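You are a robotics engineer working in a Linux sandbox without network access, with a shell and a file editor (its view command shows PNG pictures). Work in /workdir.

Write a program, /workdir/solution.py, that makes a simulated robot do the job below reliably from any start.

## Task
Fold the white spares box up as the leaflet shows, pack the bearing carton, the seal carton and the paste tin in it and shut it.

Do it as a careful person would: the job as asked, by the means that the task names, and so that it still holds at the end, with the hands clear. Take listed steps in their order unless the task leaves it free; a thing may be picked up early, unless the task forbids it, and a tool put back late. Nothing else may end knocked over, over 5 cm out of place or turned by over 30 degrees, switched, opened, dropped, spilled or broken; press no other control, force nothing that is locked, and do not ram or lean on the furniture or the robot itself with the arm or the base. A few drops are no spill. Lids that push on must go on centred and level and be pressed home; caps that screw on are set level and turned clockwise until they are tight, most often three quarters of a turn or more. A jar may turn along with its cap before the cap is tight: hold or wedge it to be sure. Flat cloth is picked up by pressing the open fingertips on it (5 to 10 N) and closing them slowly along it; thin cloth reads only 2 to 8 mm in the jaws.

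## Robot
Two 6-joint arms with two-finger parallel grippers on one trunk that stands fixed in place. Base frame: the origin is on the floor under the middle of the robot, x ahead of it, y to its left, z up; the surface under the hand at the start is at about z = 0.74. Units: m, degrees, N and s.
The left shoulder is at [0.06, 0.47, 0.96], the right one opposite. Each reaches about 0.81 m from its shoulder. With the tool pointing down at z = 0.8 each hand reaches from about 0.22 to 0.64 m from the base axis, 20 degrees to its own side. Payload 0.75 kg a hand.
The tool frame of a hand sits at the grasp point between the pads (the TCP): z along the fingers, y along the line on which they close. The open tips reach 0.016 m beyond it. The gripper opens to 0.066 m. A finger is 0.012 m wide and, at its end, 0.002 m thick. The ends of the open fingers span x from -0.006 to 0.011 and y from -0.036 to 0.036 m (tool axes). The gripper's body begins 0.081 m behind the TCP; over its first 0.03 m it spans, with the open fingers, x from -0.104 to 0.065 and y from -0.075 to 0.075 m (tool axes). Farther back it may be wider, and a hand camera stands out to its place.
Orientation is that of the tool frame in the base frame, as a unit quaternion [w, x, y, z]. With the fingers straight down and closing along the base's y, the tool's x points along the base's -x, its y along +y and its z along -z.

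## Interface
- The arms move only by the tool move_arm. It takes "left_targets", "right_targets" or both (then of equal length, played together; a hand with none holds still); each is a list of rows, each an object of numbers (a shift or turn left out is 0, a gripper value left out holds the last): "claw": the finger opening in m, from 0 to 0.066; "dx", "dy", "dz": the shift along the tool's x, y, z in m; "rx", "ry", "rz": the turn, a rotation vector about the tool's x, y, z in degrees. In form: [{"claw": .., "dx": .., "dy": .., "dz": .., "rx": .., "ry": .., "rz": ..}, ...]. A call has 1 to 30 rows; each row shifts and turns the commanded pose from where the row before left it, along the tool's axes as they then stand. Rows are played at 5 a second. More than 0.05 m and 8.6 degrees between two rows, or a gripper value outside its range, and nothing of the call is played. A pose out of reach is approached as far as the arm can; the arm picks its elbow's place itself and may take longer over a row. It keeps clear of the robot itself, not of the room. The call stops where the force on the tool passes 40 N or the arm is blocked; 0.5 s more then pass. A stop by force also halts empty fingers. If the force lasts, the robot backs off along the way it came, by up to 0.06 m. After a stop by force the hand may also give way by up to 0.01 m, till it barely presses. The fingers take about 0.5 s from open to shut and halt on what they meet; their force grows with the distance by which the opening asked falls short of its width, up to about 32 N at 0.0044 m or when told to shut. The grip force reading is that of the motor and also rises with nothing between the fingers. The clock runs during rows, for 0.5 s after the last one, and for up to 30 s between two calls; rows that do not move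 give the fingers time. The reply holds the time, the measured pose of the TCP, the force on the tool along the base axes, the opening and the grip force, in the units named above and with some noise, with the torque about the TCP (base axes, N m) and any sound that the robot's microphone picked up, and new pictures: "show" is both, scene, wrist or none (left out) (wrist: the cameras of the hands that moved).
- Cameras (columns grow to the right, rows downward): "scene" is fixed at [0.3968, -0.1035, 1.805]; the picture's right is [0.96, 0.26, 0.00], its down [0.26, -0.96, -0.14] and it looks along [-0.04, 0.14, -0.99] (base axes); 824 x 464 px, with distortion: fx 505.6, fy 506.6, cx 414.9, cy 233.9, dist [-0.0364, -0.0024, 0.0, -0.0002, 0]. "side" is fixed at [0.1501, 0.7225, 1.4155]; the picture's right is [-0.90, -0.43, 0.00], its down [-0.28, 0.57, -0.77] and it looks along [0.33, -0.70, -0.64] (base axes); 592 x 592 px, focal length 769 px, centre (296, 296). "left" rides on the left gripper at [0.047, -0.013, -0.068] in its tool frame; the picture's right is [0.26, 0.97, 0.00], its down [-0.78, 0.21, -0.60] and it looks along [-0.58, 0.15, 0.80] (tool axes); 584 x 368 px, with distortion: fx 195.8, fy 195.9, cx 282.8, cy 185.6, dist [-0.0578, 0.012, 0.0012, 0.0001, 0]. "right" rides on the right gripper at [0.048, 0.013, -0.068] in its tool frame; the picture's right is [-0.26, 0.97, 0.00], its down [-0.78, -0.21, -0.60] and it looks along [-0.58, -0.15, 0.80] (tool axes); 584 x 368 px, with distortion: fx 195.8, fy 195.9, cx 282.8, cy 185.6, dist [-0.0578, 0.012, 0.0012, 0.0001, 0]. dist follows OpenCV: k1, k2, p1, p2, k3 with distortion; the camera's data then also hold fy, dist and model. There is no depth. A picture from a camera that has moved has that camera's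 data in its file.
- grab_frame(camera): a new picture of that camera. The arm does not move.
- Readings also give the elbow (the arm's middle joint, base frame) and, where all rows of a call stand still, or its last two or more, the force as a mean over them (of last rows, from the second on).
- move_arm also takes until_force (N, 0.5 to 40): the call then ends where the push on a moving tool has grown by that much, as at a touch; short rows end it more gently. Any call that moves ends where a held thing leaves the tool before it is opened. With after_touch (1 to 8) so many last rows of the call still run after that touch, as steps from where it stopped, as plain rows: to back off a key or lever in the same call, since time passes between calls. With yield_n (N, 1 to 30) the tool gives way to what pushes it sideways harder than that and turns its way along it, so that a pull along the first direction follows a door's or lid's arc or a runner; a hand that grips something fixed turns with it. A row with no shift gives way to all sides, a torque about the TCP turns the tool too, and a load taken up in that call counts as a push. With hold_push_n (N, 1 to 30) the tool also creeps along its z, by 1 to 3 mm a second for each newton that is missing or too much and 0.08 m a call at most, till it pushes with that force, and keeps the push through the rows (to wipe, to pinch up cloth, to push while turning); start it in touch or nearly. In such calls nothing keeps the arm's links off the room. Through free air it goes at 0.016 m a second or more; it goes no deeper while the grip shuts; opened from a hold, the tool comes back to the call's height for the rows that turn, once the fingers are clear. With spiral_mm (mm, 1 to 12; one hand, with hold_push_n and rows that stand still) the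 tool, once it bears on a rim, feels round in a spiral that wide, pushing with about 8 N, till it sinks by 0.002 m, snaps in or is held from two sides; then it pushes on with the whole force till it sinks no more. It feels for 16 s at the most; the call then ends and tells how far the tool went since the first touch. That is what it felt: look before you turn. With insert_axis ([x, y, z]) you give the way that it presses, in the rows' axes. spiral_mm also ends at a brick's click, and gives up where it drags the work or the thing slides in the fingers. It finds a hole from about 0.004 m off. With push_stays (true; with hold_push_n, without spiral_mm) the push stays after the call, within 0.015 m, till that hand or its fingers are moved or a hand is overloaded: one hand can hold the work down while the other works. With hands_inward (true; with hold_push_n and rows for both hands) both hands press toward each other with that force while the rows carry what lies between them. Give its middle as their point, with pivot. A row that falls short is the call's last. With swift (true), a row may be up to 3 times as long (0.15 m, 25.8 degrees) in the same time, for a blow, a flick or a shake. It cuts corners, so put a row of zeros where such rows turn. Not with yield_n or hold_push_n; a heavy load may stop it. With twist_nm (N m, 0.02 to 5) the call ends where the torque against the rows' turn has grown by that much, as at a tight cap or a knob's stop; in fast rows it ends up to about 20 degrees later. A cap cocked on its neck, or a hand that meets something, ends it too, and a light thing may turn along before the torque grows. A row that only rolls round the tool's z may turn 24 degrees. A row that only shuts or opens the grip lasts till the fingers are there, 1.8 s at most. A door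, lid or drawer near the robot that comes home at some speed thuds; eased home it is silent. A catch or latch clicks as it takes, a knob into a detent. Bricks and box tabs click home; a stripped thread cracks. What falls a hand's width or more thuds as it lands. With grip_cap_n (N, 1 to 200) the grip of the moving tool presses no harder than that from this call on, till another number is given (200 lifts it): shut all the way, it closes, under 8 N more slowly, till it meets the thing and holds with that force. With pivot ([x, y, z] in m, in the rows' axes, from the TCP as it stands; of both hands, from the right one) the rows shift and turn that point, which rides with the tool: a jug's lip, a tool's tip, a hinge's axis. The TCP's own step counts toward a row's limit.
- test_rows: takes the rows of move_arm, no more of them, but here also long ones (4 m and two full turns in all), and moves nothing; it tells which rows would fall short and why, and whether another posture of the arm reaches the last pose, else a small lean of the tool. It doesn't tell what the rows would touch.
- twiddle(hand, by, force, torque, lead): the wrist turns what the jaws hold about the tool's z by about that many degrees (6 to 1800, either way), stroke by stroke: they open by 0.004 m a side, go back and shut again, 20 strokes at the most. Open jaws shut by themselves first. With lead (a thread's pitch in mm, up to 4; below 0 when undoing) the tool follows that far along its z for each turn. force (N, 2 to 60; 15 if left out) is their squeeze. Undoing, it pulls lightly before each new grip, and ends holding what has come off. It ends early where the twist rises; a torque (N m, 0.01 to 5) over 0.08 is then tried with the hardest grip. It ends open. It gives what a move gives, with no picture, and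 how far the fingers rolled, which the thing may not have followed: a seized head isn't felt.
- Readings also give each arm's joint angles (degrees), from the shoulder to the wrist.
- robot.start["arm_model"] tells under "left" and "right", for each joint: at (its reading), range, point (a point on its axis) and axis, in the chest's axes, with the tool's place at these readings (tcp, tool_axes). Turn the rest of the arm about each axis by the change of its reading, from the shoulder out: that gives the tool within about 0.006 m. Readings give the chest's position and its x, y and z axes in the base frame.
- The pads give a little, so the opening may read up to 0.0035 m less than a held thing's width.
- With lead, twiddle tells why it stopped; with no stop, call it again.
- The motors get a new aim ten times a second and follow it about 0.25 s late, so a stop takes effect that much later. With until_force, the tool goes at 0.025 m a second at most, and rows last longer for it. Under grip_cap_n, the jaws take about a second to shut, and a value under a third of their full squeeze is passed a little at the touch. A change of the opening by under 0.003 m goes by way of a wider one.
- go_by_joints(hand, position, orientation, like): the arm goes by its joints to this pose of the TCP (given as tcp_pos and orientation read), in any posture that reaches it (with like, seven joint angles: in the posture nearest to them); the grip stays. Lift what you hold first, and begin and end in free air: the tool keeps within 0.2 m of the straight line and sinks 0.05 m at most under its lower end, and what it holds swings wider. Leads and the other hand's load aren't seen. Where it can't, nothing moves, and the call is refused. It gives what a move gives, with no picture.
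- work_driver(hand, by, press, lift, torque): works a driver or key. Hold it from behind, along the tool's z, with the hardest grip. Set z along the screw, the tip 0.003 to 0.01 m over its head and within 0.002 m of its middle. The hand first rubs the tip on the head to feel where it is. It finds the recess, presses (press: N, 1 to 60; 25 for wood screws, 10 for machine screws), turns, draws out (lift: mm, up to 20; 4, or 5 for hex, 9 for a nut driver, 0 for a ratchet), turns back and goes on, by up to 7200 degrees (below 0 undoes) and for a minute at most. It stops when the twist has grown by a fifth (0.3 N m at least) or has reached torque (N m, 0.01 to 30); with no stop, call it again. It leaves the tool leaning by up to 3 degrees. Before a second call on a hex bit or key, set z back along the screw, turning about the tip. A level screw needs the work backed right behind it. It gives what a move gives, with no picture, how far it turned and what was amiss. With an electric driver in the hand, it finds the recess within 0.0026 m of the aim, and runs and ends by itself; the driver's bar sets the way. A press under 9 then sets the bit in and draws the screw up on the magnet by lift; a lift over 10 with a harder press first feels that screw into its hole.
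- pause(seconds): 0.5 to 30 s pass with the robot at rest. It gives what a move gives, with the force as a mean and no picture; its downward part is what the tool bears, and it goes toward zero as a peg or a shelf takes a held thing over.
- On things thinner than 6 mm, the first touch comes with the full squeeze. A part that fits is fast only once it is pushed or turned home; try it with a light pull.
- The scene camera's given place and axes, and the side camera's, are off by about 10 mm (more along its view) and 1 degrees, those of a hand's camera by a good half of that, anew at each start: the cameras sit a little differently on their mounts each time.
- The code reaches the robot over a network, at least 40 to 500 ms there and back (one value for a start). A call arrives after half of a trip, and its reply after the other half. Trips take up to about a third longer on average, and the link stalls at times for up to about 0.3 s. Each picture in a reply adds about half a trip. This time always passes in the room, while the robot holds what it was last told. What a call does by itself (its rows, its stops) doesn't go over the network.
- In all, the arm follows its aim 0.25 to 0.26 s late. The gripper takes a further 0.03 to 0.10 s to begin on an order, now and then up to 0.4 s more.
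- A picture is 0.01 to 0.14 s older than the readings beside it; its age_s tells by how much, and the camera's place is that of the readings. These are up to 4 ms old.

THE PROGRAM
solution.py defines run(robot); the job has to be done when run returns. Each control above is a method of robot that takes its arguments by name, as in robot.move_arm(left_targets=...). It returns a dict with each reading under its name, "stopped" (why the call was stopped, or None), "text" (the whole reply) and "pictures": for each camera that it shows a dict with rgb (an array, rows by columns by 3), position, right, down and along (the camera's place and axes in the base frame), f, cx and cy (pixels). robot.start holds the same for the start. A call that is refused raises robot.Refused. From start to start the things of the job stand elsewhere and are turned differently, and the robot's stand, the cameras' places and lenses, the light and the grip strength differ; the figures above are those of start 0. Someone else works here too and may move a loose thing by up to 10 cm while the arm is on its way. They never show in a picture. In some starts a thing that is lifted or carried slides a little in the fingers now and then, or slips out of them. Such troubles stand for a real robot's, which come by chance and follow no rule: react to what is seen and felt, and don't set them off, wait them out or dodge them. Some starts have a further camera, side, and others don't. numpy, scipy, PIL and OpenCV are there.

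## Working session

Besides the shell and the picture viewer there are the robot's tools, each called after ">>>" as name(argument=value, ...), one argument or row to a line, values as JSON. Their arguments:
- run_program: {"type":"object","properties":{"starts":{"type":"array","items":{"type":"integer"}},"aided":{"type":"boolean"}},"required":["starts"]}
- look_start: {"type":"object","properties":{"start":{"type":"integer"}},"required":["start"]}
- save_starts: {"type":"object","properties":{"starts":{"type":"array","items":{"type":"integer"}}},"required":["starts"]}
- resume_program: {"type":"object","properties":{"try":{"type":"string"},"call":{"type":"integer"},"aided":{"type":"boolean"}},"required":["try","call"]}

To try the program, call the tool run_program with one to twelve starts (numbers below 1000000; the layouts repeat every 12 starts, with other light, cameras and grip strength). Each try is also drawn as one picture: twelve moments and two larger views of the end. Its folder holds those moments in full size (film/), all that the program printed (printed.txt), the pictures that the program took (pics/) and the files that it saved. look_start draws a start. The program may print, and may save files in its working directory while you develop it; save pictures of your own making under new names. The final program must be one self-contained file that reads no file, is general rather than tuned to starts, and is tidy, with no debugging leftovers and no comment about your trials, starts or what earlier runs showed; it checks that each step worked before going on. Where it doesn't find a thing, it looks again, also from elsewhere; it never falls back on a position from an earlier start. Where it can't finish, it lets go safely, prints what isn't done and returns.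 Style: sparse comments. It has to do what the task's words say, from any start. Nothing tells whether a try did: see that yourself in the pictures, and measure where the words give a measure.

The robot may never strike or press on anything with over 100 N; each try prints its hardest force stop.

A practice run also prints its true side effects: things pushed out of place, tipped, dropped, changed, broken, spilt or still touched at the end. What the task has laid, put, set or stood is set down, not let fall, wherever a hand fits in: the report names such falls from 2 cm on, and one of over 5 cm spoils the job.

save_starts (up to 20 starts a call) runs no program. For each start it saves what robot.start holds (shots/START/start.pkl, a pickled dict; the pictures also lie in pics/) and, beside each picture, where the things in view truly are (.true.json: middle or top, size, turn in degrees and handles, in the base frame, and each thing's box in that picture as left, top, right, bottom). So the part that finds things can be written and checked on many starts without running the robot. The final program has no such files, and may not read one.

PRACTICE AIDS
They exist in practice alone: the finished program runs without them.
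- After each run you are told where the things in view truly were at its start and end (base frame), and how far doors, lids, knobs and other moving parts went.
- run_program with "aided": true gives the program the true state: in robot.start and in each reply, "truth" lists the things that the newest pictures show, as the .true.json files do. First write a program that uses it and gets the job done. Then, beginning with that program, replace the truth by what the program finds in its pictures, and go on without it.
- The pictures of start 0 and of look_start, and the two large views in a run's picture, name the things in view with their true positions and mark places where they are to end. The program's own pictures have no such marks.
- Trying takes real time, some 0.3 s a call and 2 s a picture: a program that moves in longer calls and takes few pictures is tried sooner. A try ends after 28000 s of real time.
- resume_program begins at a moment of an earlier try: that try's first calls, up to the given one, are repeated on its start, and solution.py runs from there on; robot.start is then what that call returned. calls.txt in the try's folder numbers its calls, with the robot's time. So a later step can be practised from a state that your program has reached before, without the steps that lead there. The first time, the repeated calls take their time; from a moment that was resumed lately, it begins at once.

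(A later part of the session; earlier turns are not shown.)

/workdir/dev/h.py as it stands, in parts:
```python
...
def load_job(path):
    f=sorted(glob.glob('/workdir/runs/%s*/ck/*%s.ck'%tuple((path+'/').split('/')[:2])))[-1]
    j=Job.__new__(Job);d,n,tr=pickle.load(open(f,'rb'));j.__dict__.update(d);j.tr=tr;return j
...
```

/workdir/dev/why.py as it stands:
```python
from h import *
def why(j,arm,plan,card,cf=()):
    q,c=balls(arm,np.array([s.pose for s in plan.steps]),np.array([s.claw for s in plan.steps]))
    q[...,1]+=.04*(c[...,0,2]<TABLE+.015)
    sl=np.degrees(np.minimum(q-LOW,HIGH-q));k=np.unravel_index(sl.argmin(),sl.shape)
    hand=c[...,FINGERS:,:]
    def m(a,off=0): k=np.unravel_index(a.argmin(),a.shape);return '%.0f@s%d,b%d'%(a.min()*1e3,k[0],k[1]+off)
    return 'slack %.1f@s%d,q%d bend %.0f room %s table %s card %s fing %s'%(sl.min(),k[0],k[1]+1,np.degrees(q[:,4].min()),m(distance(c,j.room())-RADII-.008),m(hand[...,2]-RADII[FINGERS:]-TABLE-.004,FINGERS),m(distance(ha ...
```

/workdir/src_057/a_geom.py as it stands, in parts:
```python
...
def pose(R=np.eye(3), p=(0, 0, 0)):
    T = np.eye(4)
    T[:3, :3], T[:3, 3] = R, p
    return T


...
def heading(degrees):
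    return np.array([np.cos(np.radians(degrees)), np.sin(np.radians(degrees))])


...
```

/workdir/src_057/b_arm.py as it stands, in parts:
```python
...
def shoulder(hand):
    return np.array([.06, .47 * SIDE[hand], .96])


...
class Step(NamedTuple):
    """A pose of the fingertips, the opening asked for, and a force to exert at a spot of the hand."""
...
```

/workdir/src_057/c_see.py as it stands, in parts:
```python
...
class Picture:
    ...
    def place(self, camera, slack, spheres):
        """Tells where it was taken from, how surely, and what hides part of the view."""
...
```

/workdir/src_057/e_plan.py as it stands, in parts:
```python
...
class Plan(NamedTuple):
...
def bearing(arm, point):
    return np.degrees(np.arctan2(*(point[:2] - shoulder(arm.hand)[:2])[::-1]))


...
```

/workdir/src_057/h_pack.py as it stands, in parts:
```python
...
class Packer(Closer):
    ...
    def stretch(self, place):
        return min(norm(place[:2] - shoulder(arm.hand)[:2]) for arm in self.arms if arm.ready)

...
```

```bash
cd /workdir && cat src/f_fold.py
```

```text
# ---------------------------------------------------------------- folding

FLAP = {'side': 50.5, 'wing': 41.9, 'tuck': 42.5, 'inner': 51.5}
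ALONG = {'side+': (-60, -30, 0, 30, 60), 'side-': (-60, -30, 0, 30, 60), 'wing-': (-10, 15, 40),
         'wing+': (10, -15, -40), 'tuck': (-45, 0, 45), 'inner': (-12, 0, 12)}
SIDES = ('side-', 'side+')
HALF = CARD / MM / 2
LEANS = range(-40, 41, 10)
UNDER_FRONT = ((114, -.5, -36, 0), (101, 0, -36, 0), (92, 15, -38, 1), (78, 30, -44, 1),
               (58, 42, -48, 2), (40, 56, -48, 2), (36, 70, -48, 3), (38, 82, -48, 4))
OVER_FRONT = (((7, 54), -48, 20, (-4, 0)), ((-3, 72), -50, 32, (-3, 0)), ((-16, 79), -50, 44, (-3, 0)),
              ((-29, 68), -42, 46, (-2, -3)), ((-35, 53), -25, 44, (-2, -4)), ((-36, 38), -8, 41, (-1, -5)),
              ((-32, 23), -4, 35, (0, -7)), ((-24, 12), -2, 27, (0, -7)), ((-7, 11), 0, 8.5, (0, -5)))


def outside(radius, angle):
    """A point on a flap's outer face, in the cross section of its crease."""
    return radius * heading(angle) + HALF * heading(angle - 90)


def moment(angle, rest):
    return .0058 * np.clip(angle - rest, 0, 9 + .4 * angle)


class Section(NamedTuple):
    """A cross section of a crease, and how a hand stands in it. Lengths in mm, outward and up from the crease."""
    hinge: np.ndarray
    along: float
    lean: float
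    roll: float

    @property
    def cost(self):
        return .3 * abs(self.lean) + .015 * self.lean ** 2 + .05 * abs(self.along)

    def step(self, point, tilt, opening=0, finger=0, push=(0, 0)):
        """The inner (-1) or outer (1) fingertip at the point, the hand tilted in over the parent panel."""
        R = self.hinge[:3, :3]
        hand = rot('y', -np.radians(tilt)) @ rot('x', np.radians(self.lean)) @ axes(-UP, [self.roll, 0, 0])
        at = carry(self.hinge, np.array([point[0], self.along, point[1]]) * MM)
        return corner(R @ hand, opening * MM, finger * self.roll, at)._replace(push=R @ [push[0], 0, push[1]])


def span(length, foot, tilt, angle):
    """The opening at which the outer finger meets a flap while the inner one stands `foot` inside the crease."""
    inner = np.array([-foot, HALF + 2 * heading(tilt)[1]])
    if angle - tilt > 85:
        return (HALF - inner @ heading(angle - 90)) / heading(angle - tilt)[1]
    return (outside(length, angle) - inner) @ heading(tilt - 5)


def pinch_path(length, rest, top, goal, foot):
    """Where the inner finger stands, and the tilts, openings and angles of a flap that is pinched and tilted up."""
    first = -3.2 if rest < 35 else 5
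    foot = min(foot, 62 - span(length, 0, first, rest))
    tilts = np.linspace(first, top, 5)
    across = length * heading(rest - first)[1] + foot * (heading(tilts)[1] - heading(first)[1])
    angles = tilts + np.degrees(np.arcsin(np.minimum(across / length, .93)))
    last = goal if rest > 55 else min(goal, top + 84) if rest > 25 else angles[-1]
    return foot, [(t, span(length, foot, t, a), a) for t, a in zip(np.r_[tilts, top], np.r_[angles, last])]


def stroke_steps(section, length, rest, goal, tilt):
    """The outer finger's pad hooks a flap's edge and takes it up; then its tip lays it over."""
    def at(angle, back=(0, 0)):
        bite = min(np.interp(angle, [100, 150], [14, 9]), outside(length, angle)[1] - 1)
        point = outside(length - 1.5, angle) - bite * heading(max(angle, 85 + tilt)) + back
        extra = np.interp(angle, [135, 160], [0, .35])
        force = (.85 * moment(angle, rest) + extra) / ((length - bite * (angle > 90)) * MM)
        push = force * (heading(angle + 90) if angle > 90 else heading(180) / heading(angle)[1])
        return section.step(point, tilt, np.interp(angle, [80, 150], [66, 16]), 1, push)

    return [at(rest, (7, 25)), at(rest, (7, 0))] + [at(a) for a in np.linspace(rest, goal, 13)]


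class Folder(Watcher):
    def hinge(self, name):
        H = on_table(self.place) @ crease(name)
        return H @ pose(p=[-.00325, 0, 0]) if name == 'inner' else H

    def rest(self, name):
        return bend(self.angles, name)

    def sections(self, name, alongs=None):
        return [Section(self.hinge(name), *way) for way in product(alongs or ALONG[name], LEANS, (1, -1))]

    def pinch(self, name, goal=172):
        """One finger holds the blank down beside the crease, the other takes the flap up by its edge."""
        length, rest, plans = FLAP[name.strip('+-')], self.rest(name), []
        firm = self.firm = rest < 3.5 or (rest < 11 and not self.firm)
        for top in (40, 33, 26) if rest > 55 else (33, 30, 26) if firm else (47, 40, 33, 26):
            foot, path = pinch_path(length, rest, top, goal, 8 if firm else 44)
            plans += [Plan(s.cost - top, [s.step((-foot, HALF), t, o, -1) for t, o, _ in path], (s, foot, path))
                      for s in self.sections(name)]
        plan, _ = self.choose(name, plans, self.card(family(name)))
        arm, (section, foot, path) = plan.arm, plan.detail
        self.trace(name, arm, section[1:], foot, path[-1])

        def at(tilt, opening, up=-1, force=17, inward=0, out=0):
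            return section.step((out - foot, HALF + up), tilt, opening, -1, (-inward, -force))

        def nip(tilt, opening, squeeze=8 if rest < 25 else 5):
            return at(tilt, opening, force=force, inward=4).opened((opening - squeeze) * MM)

        first, width, _ = path[0]
        wide, force, out = min(66, width + 4), 17, 4 * (rest > 8)
        self.travel(arm, at(first, wide, 12 + length * heading(rest)[1], 0, out=out))
        self.peek(arm)
        self.move(arm, [at(first, wide, 2, 0, out=out), at(first, wide, force=0), at(first, wide)], pace=.005)
        self.move(arm, [nip(first, width).pressing(17)] * 4 + [nip(first, width)] * 2,
                  grip_cap_n=12 if firm else 5.5 if rest < 25 else 7)
        self.trace(name, arm)
        for k in range(4):
            (t0, o0, a0), (t1, o1, _) = path[k:k + 2]
            force -= np.clip(norm(arm.force) - 28, 0, 3)
            n = int(max((t1 - t0) / (1 if firm else 2), (o0 - o1) / 2)) + 1
            self.move(arm, [nip(t, o) for t, o in np.linspace((t0, o0), (t1, o1), n + 1)[1:]],
                      grip_cap_n=12 if firm else 5.5 if a0 < 35 else 7)
            self.trace(name, arm)
        top, last, _ = path[-1]
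        if last + 3 < arm.opening / MM < span(length, foot, top, top + 52):
            self.move(arm, [nip(top, o, 2.5) for o in np.arange(last, arm.opening / MM, 3.05)[::-1]], grip_cap_n=200)
            self.trace(name, arm)
        force = 9 - np.clip(norm(arm.force) - 27, 0, 6)
        self.move(arm, [arm.step._replace(push=.65 * arm.step.push)] * 2)
        back = [at(t, min(66, o + 2), 0, force, force / 3 - 2) for t, o, _ in path[4:0:-1]] + [at(first, 66, 4, 0)]
        self.glide(arm, back[:1], pace=.008)
        self.glide(arm, back[1:], pace=.008, grip_cap_n=200)
        self.angles[name] = min(90, 2 * rest + 10)

    def stroke(self, name):
        """Lays a side over, so far that it springs back to upright, while the other hand holds the floor."""
        length, rest = FLAP['side'], self.rest(name)
        goal = 162 if rest < 75 else 166
        plans = [Plan(s.cost + abs(tilt), stroke_steps(s, length, rest, goal, tilt))
                 for s in self.sections(name) for tilt in (0, -12)]
        away = -np.sign(PANELS[name][1][0])
        spots = [(away * x, y, .1 * x) for x in (0, 40) for y in (-60, 0, 60)]
        plan, hold = self.choose(name, plans, self.card(family(name)), spots, self.card(**{name: 150}))
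        arm, steps = plan.arm, plan.steps
        self.trace(name, arm, goal)
        self.press(hold, 16)
        self.travel(arm, steps[0])
        self.peek(arm)
        self.glide(arm, steps[1:3], pace=.005)
        self.glide(arm, steps[3:], pace=.004)
        self.trace(name, arm)
        for _ in range(4):
            short = arm.tip[2, 3] - arm.step.pose[2, 3]
            if short < .001 or norm(arm.force) > 31:
                break
            self.move(arm, [arm.step._replace(push=arm.step.push - min(5, 1 + short / MM) * UP)])
            self.trace(name, arm)
        self.move(arm, [s.pressing(0) for s in steps[:6:-1] + [steps[7].raised(.04)]], pace=.01)
        self.angles.update(zip(family(name), (86, -36, -36)))
        self.park(arm)
        self.release(hold.arm)

    def fold_ear(self, name):
        """Grips an ear from above and turns it about its crease while the other hand holds the blank."""
        side, rest = PANELS[name][0], self.rest(name)

        def at(angle, azimuth, lean, roll):
            ear = folded(self.place, {side: self.rest(side), name: angle})[name] @ crease(name)
            R = aim(azimuth, lean, 0) @ aim(azimuth, 0, 0).T @ axes(-UP, roll * ear[:3, 2])
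            return Step(pose(R, ear[:3, 3] + .05 * ear[:3, 0] + .009 * UP), 0.)

        ways = [(*lean, roll) for lean in [(0, 0)] + list(product((-50, 50), (4, 8, 12))) for roll in (1, -1)]
        plans = [Plan(3 * way[1] - goal, [at(a, *way) for a in np.linspace(rest, goal, 13)], (way, goal))
                 for way, goal in product(ways, np.minimum([169, 168, 167], rest + np.array([250, 120, 75])))]
        end = -np.sign(PANELS[name][1][1])
        spots = [(x, end * y, .1 * y) for x in (-40, 0, 40)
                 for y in (45, 110)[:1 if self.rest('front') > 8 and end > 0 else 2]]
        if self.rest('front') < 8:
            spots += [(x, y, 25) for x in (-65, 0, 50) for y in (110, 165)]
        plan, hold = self.choose(name, plans, self.card(), spots)
        arm, steps, (way, goal) = plan.arm, plan.steps, plan.detail
        self.trace(name, arm, way, goal)
        self.press(hold, 14)
        self.travel(arm, steps[0].opened(.04))
        self.settle(arm, .002, 2)
        self.glide(arm, [steps[0]] * 3)
        self.move(arm, steps[1:])
        self.trace(name, arm)
        self.move(arm, steps[-1:] * 8 + [at(a, *way) for a in np.linspace(goal, min(.6 * goal, 91), 7)])
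        self.glide(arm, [arm.step.opened(.035)] * 3)
        self.move(arm, [arm.step.raised(.045)])
        self.angles[name] = .56 * goal
        self.park(arm)
        self.release(hold.arm)

    def roll_front(self):
        """Raises the front wall from below, rolls the inner wall over the ears and nips it till its tabs click."""
        def steps(s):
            under = [s.step(radius * heading(angle) + [HALF, 0], tilt, push=force * heading(angle + 90))
                     for radius, angle, tilt, force in UNDER_FRONT]
            over = [s.step(point, tilt, opening, -1, push) for point, tilt, opening, push in OVER_FRONT]
            return [s.step((116, 30), -36)] + under + over

        presses, plans = self.presses(), []
        for s in self.sections('front', (-35, -25, 25, 35)) if presses else ():
            way = steps(s)
            gaps = apart(balls(self.left, way[-1].pose, way[-1].claw)[1], np.array([p.balls for p in presses])).min(1)
            costs = [p.cost for p in presses] + 1000 * np.maximum(0, .035 - gaps) + 1000 * (gaps < .012)
            if s.roll > 0 and costs.min() < 1000:
                plans.append(Plan(s.cost + costs.min(), way, presses[np.argmin(costs)]))
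        swept = [(T, half + .008) for top, inner in ((1, 23), (10, 40), (20, 60), (45, 45))
                 for T, half in self.card(set(PANELS) - {'inner'}, front=90, top=top, inner=inner)]
        spots = [(x, y, .4 * abs(x - 30) - .3 * y) for x in (-30, 0, 15, 30, 45) for y in (-50, -40, -30, -20)]
        plan, hold = self.choose('front wall', plans, self.card(family('front')), spots, swept, [self.left])
        arm, self.clicks, self.presses_since_rolling = plan.arm, 0, 0
        self.trace('front', arm, 0)
        self.press(hold, 17)
        self.travel(arm, plan.steps[0])
        self.peek(arm)
        for k in range(1, 18, 4):
            self.glide(arm, plan.steps[k:k + 4])
            self.trace('front', arm, full=True)
        self.grip(arm, .0085)
        self.release(hold.arm)
        self.press_top(plan.detail, arm)
        self.move(arm, [arm.step.raised(.06)])
        self.angles.update(dict(front=89.5, top=85, inner=94) if self.clicks else dict(front=55, top=30, inner=65))

    def presses(self):
        B, plans = on_table(self.place), []
        for along, lean, tilt, roll in product((-.07, -.055, .055, .07), range(-45, 46, 5), (0, 9, 17), (90, -90)):
            R = B[:3, :3] @ rot('x', np.radians(tilt)) @ aim(0, lean, roll)
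            steps = [Step(pose(R, carry(B, [along, .079, z])), 0.) for z in (.055, .095)]
            plans.append(Plan(.3 * abs(lean) + .8 * tilt, steps))
        return self.rank(self.right, plans, self.card(front=90, top=90, inner=90))

    def press_top(self, plan, nipper=None):
        """Presses on the top of the front wall, which sinks its tabs into their slots."""
        B, arm = on_table(self.place), plan.arm
        y = carry(inv(B), nipper.tip[:3, 3])[1] + nipper.opening / 2 - .0065 if nipper else .0775
        step = plan.steps[0].shifted((y - .079) * B[:3, 1])
        self.trace('top', arm, y * 1000)
        self.travel(arm, step.raised(.03).shifted(-.1 * B[:3, 1]))
        self.move(arm, [step.raised(.03), step.raised(.01)])
        self.settle(arm)
        self.trace('top', arm, full=True)
        for force in (0, 8, 14, 19, 23, 26, 29, 32):
            if norm(arm.force) < 32:
                self.move(arm, [step.pressing(force)] * 2, pace=.004)
            self.trace('top', arm, full=True)
            for claw in (.013, .007) if nipper and force > 20 and self.clicks < 2 else ():
                self.grip(nipper, claw)
            if self.clicks > 1 or arm.tip[2, 3] < step.pose[2, 3] - .005:
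                break
        if nipper:
            self.move(nipper, [nipper.step.pressing(0).opened(.03)] * 3)
        while norm(arm.force) < 29 and force < 34 and arm.tip[2, 3] > step.pose[2, 3] - .005:
            force += 3
            self.move(arm, [step.pressing(force)] * 3)
            self.trace('top', arm, full=True)
        self.release(arm)
        self.move(arm, [arm.step.shifted(-.1 * B[:3, 1])])

    def lock_front(self):
        if self.rest('front') < 84:
            return self.roll_front()
        plan, _ = self.choose('front wall', self.presses(), self.card())
        self.travel(plan.arm, plan.steps[1])
        self.peek(plan.arm)
        self.press_top(plan)
        self.presses_since_rolling += 1

    def slide(self, place):
        """Takes the blank to another place by a side that stands up."""
        motions = [blend(on_table(self.place), on_table(place), s) @ inv(on_table(self.place))
                   for s in np.linspace(0, 1, 7)]
        plans = []
        for name in SIDES:
            rest = self.rest(name)
            for s in self.sections(name) if rest > 26 else ():
                step = s.step(36 * heading(rest + .1 * (90 - rest)), max(-47, .8 * (rest - 90)))
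                plans.append(Plan(s.cost - rest, [step._replace(pose=M @ step.pose) for M in motions],
                                  min(45, rest) * MM))
        plan, _ = self.choose('box', plans, [])
        arm, first, last, wide = plan.arm, plan.steps[0], plan.steps[-1], plan.detail
        self.trace('slide', arm, place * [1000, 1000, 57.3])
        self.travel(arm, first.opened(wide).shifted(-.035 * first.pose[:3, 2]))
        self.peek(arm)
        self.track(arm, [first.opened(wide)], pace=.009)
        self.glide(arm, [first, first, first.raised(.002)])
        self.move(arm, [s.raised(.002) for s in plan.steps], pace=.006, degrees=2)
        self.settle(arm, .002, 2)
        self.trace('slide', arm)
        self.move(arm, [last] + [last.opened(wide)] * 3 + [last.opened(wide).shifted(-.04 * last.pose[:3, 2])])
        self.place = place
```

```bash
cd /workdir && cat src/bb_box.py | sed -n 55,102p; cat > /tmp/w.py <<'EOF'
from why import *
j=load_job(sys.argv[1]);item=j.items[int(sys.argv[2])];j.wanted=item
print(j.place,item.place*1e3,j.stretch(item.place),[norm(item.place[:2]-shoulder(h)[:2]) for h in('left','right')])
card=j.card();walls=[s for s in card if s[0][2,3]>TABLE+CARD]
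for arm in j.arms[1:]:
  b=bearing(arm,item.place)
  for lean in (24,32,40,48):
    for az in (b-40,b-20,b,b+20):
      for roll in (0,180):
        R=aim(az,lean,roll);tip=np.r_[item.place[:2]+.007*R[:2,2],TABLE+.0035+.005*heading(lean)[1]]
        w=why(j,arm,Plan(0,[Step(pose(R,tip),.056)]),card,walls)
        if not w.startswith('slack -'): print(arm.hand,lean,int(az-b),roll,w)
EOF
dev/py /tmp/w.py 057_start119/1183 2; dev/py /tmp/w.py 057_start104/0902 2
```

```text
    for name, (parent, *_) in PANELS.items():
        frames[name] = frames[parent] @ creased(name, angles.get(name, 0))
    return frames


def slabs(place, angles, but=()):
    frames, out = folded(place, angles), []
    for name, (*_, outline) in PANELS.items():
        if name not in but:
            low, high = np.r_[np.min(outline, 0) * MM, 0], np.r_[np.max(outline, 0) * MM, CARD]
            out.append((frames[name] @ pose(p=(low + high) / 2), (high - low) / 2))
    return out


# ---------------------------------------------------------------- room for the hands

FINGER_BALLS = np.array([(0, 2, -5, 3), (0, 6, -16, 6), (0, 7, -30, 10), (-9, 11, -47, 11), (9, 11, -47, 11),
                         (-16, 13, -67, 13), (16, 13, -67, 13), (0, 14, -85, 16)]) * MM
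BODY_BALLS = np.array([(x, y, -107, 13) for x in (-18, 13) for y in (-64, -32, 0, 32, 64)] + [
    (50, -13, -97, 18), (50, 13, -97, 18), (-88, 0, -143, 33), (-55, 0, -135, 24),
    (0, 0, -145, 44), (0, 0, -180, 40), (0, 0, -215, 40)]) * MM
FINGERS = 2 * len(FINGER_BALLS)
RADII = np.r_[FINGER_BALLS[:, 3], FINGER_BALLS[:, 3], BODY_BALLS[:, 3], [.04] * 6]


def balls(arm, poses, claws):
    """Joint angles, and spheres that fill fingers, hand and forearm, for a stack of tip poses."""
    q = inverse(arm.hand, inv(arm.base()) @ poses @ inv(TIP))
    finger = FINGER_BALLS[:, :3] + np.asarray(claws)[..., None, None] * [0, .5, 0]
    body = np.broadcast_to(BODY_BALLS[:, :3], finger.shape[:-2] + (len(BODY_BALLS), 3))
    local = np.concatenate([finger, finger * [1, -1, 1], body], -2)
    centres = local @ np.swapaxes(poses[..., :3, :3], -1, -2) + poses[..., None, :3, 3]
    a, b = q[..., 0], q[..., 1] + CRANK
    elbow = shoulder(arm.hand) + UPPER * np.stack([np.cos(a) * np.sin(b), np.sin(a) * np.sin(b), np.cos(b)], -1)
    wrist, elbow = centres[..., -1:, :], carry(arm.base(), elbow)[..., None, :]
    forearm = wrist + np.linspace(.15, 1, 6)[:, None] * (elbow - wrist)
    return q - arm.errors[:6], np.concatenate([centres, forearm], -2)


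def distance(points, blocks):
    columns = np.ascontiguousarray(points.reshape(-1, 3).T)
    best = np.full(columns.shape[1], np.inf)
    for T, half in blocks:
        beyond = np.abs(T[:3, :3].T @ (columns - T[:3, 3:])) - half[:, None]
        best = np.minimum(best, norm(np.maximum(beyond, 0), axis=0) + np.minimum(beyond.max(0), 0))
    return best.reshape(points.shape[:-1])


[ 0.4 -0.1 -0.2] [ 655.5 -192.6    0. ] 0.6569289839712819 [np.float64(0.8908381045803447), np.float64(0.6569289839712819)]
right 24 -20 0 slack 1.4@s0,q2 bend 49 room -12@s0,b9 table 52@s0,b26 card 59@s0,b27 fing 96@s0,b6
right 24 -20 180 slack 2.5@s0,q2 bend 48 room -12@s0,b1 table 63@s0,b28 card 22@s0,b28 fing 96@s0,b13
right 24 0 0 slack 3.2@s0,q2 bend 45 room -14@s0,b10 table 52@s0,b26 card 67@s0,b27 fing 89@s0,b6
right 24 20 0 slack 1.5@s0,q2 bend 49 room -19@s0,b12 table 52@s0,b26 card 75@s0,b25 fing 89@s0,b6
right 24 20 180 slack 2.6@s0,q2 bend 48 room -19@s0,b3 table 63@s0,b28 card 71@s0,b16 fing 89@s0,b13
right 32 -40 0 slack 0.5@s0,q2 bend 50 room -6@s0,b8 table 40@s0,b26 card 49@s0,b26 fing 96@s0,b14
right 32 -40 180 slack 1.1@s0,q2 bend 49 room -6@s0,b0 table 44@s0,b28 card -2@s0,b28 fing 96@s0,b5
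right 32 -20 0 slack 6.4@s0,q2 bend 35 room -12@s0,b9 table 40@s0,b26 card 50@s0,b27 fing 89@s0,b6
right 32 -20 180 slack 7.0@s0,q2 bend 34 room -12@s0,b1 table 44@s0,b28 card -0@s0,b28 fing 89@s0,b13
right 32 0 0 slack 8.2@s0,q2 bend 29 room -15@s0,b10 table 40@s0,b26 card 59@s0,b27 fing 83@s0,b6
right 32 20 0 slack 6.5@s0,q2 bend 35 room -19@s0,b12 table 40@s0,b26 card 65@s0,b25 fing 85@s0,b6
right 32 20 180 slack 7.0@s0,q2 bend 34 room -19@s0,b3 table 44@s0,b28 card 56@s0,b28 fing 85@s0,b13
right 40 -40 0 slack 2.9@s0,q2 bend 43 room -6@s0,b8 table 27@s0,b26 card 42@s0,b26 fing 90@s0,b15
right 40 -40 180 slack 3.2@s0,q2 bend 43 room -6@s0,b0 table 23@s0,b28 card -25@s0,b28 fing 90@s0,b7
right 40 -20 0 slack 8.9@s0,q2 bend 25 room -12@s0,b9 table 27@s0,b26 card 43@s0,b27 fing 83@s0,b7
right 40 -20 180 slack 9.2@s0,q2 bend 24 room -12@s0,b1 table 23@s0,b28 card -22@s0,b28 fing 83@s0,b15
right 40 0 0 slack 10.8@s0,q2 bend 14 room -15@s0,b10 table 27@s0,b26 card 53@s0,b25 fing 78@s0,b7
right 40 20 0 slack 9.0@s0,q2 bend 24 room -20@s0,b12 table 27@s0,b26 card 55@s0,b25 fing 80@s0,b7
right 40 20 180 slack 9.2@s0,q2 bend 24 room -20@s0,b3 table 23@s0,b28 card 45@s0,b28 fing 80@s0,b15
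right 48 -40 0 slack 3.5@s0,q2 bend 41 room -6@s0,b8 table 13@s0,b26 card 32@s0,b30 fing 81@s0,b15
right 48 -40 180 slack 3.5@s0,q2 bend 40 room -6@s0,b0 table 1@s0,b28 card -33@s0,b28 fing 81@s0,b7
right 48 -20 0 slack 9.7@s0,q2 bend 19 room -12@s0,b9 table 13@s0,b26 card 34@s0,b30 fing 75@s0,b7
right 48 -20 180 slack 9.7@s0,q2 bend 19 room -12@s0,b1 table 1@s0,b28 card -30@s0,b28 fing 75@s0,b15
right 48 0 0 slack 11.7@s0,q2 bend 0 room -15@s0,b10 table 13@s0,b26 card 42@s0,b25 fing 70@s0,b7
right 48 0 180 slack 11.7@s0,q2 bend -0 room -15@s0,b2 table 1@s0,b28 card 2@s0,b28 fing 70@s0,b15
right 48 20 0 slack 9.8@s0,q2 bend 19 room -22@s0,b12 table 13@s0,b26 card 47@s0,b25 fing 74@s0,b7
right 48 20 180 slack 9.8@s0,q2 bend 19 room -22@s0,b3 table 1@s0,b28 card 40@s0,b28 fing 74@s0,b15
[ 0.5 -0.1 -0.2] [609. -89.   0.] 0.6682529461214526 [np.float64(0.783506222055702), np.float64(0.6682529461214526)]
right 32 -20 0 slack 3.9@s0,q2 bend 38 room 22@s0,b9 table 40@s0,b26 card 24@s0,b27 fing -12@s0,b6
right 32 -20 180 slack 4.6@s0,q2 bend 36 room 22@s0,b1 table 44@s0,b28 card 21@s0,b16 fing -12@s0,b13
right 32 0 0 slack 5.9@s0,q2 bend 32 room 20@s0,b10 table 40@s0,b26 card 4@s0,b26 fing -11@s0,b2
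right 32 20 0 slack 3.9@s0,q2 bend 38 room 17@s0,b12 table 40@s0,b26 card -6@s0,b26 fing -5@s0,b1
right 32 20 180 slack 4.6@s0,q2 bend 37 room 17@s0,b3 table 44@s0,b28 card -2@s0,b28 fing -5@s0,b9
right 40 -40 0 slack 0.4@s0,q2 bend 45 room 28@s0,b9 table 27@s0,b26 card -8@s0,b27 fing -9@s0,b12
right 40 -40 180 slack 0.7@s0,q2 bend 45 room 28@s0,b1 table 23@s0,b28 card -1@s0,b28 fing -9@s0,b3
right 40 -20 0 slack 7.1@s0,q2 bend 26 room 22@s0,b9 table 27@s0,b26 card 14@s0,b25 fing -13@s0,b6
right 40 -20 180 slack 7.4@s0,q2 bend 25 room 22@s0,b1 table 23@s0,b28 card 10@s0,b16 fing -13@s0,b13
right 40 0 0 slack 9.0@s0,q2 bend 17 room 16@s0,b12 table 27@s0,b26 card 5@s0,b26 fing -12@s0,b3
right 40 20 0 slack 7.0@s0,q2 bend 26 room 12@s0,b12 table 27@s0,b26 card -13@s0,b26 fing -4@s0,b1
right 40 20 180 slack 7.3@s0,q2 bend 25 room 12@s0,b3 table 23@s0,b28 card -23@s0,b28 fing -4@s0,b9
right 48 -40 0 slack 1.5@s0,q2 bend 41 room 28@s0,b9 table 13@s0,b26 card -7@s0,b27 fing -12@s0,b12
right 48 -40 180 slack 1.5@s0,q2 bend 41 room 28@s0,b1 table 1@s0,b28 card -1@s0,b28 fing -12@s0,b3
right 48 -20 0 slack 8.3@s0,q2 bend 19 room 22@s0,b10 table 13@s0,b26 card 2@s0,b25 fing -14@s0,b14
right 48 -20 180 slack 8.3@s0,q2 bend 19 room 22@s0,b2 table 1@s0,b28 card -1@s0,b16 fing -14@s0,b5
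right 48 0 0 slack 10.3@s0,q2 bend 2 room 12@s0,b12 table 13@s0,b26 card 4@s0,b22 fing -11@s0,b2
right 48 20 0 slack 8.2@s0,q2 bend 20 room 8@s0,b12 table 13@s0,b26 card -15@s0,b26 fing -4@s0,b1
right 48 20 180 slack 8.3@s0,q2 bend 19 room 8@s0,b3 table 1@s0,b28 card -28@s0,b28 fing -4@s0,b9
```

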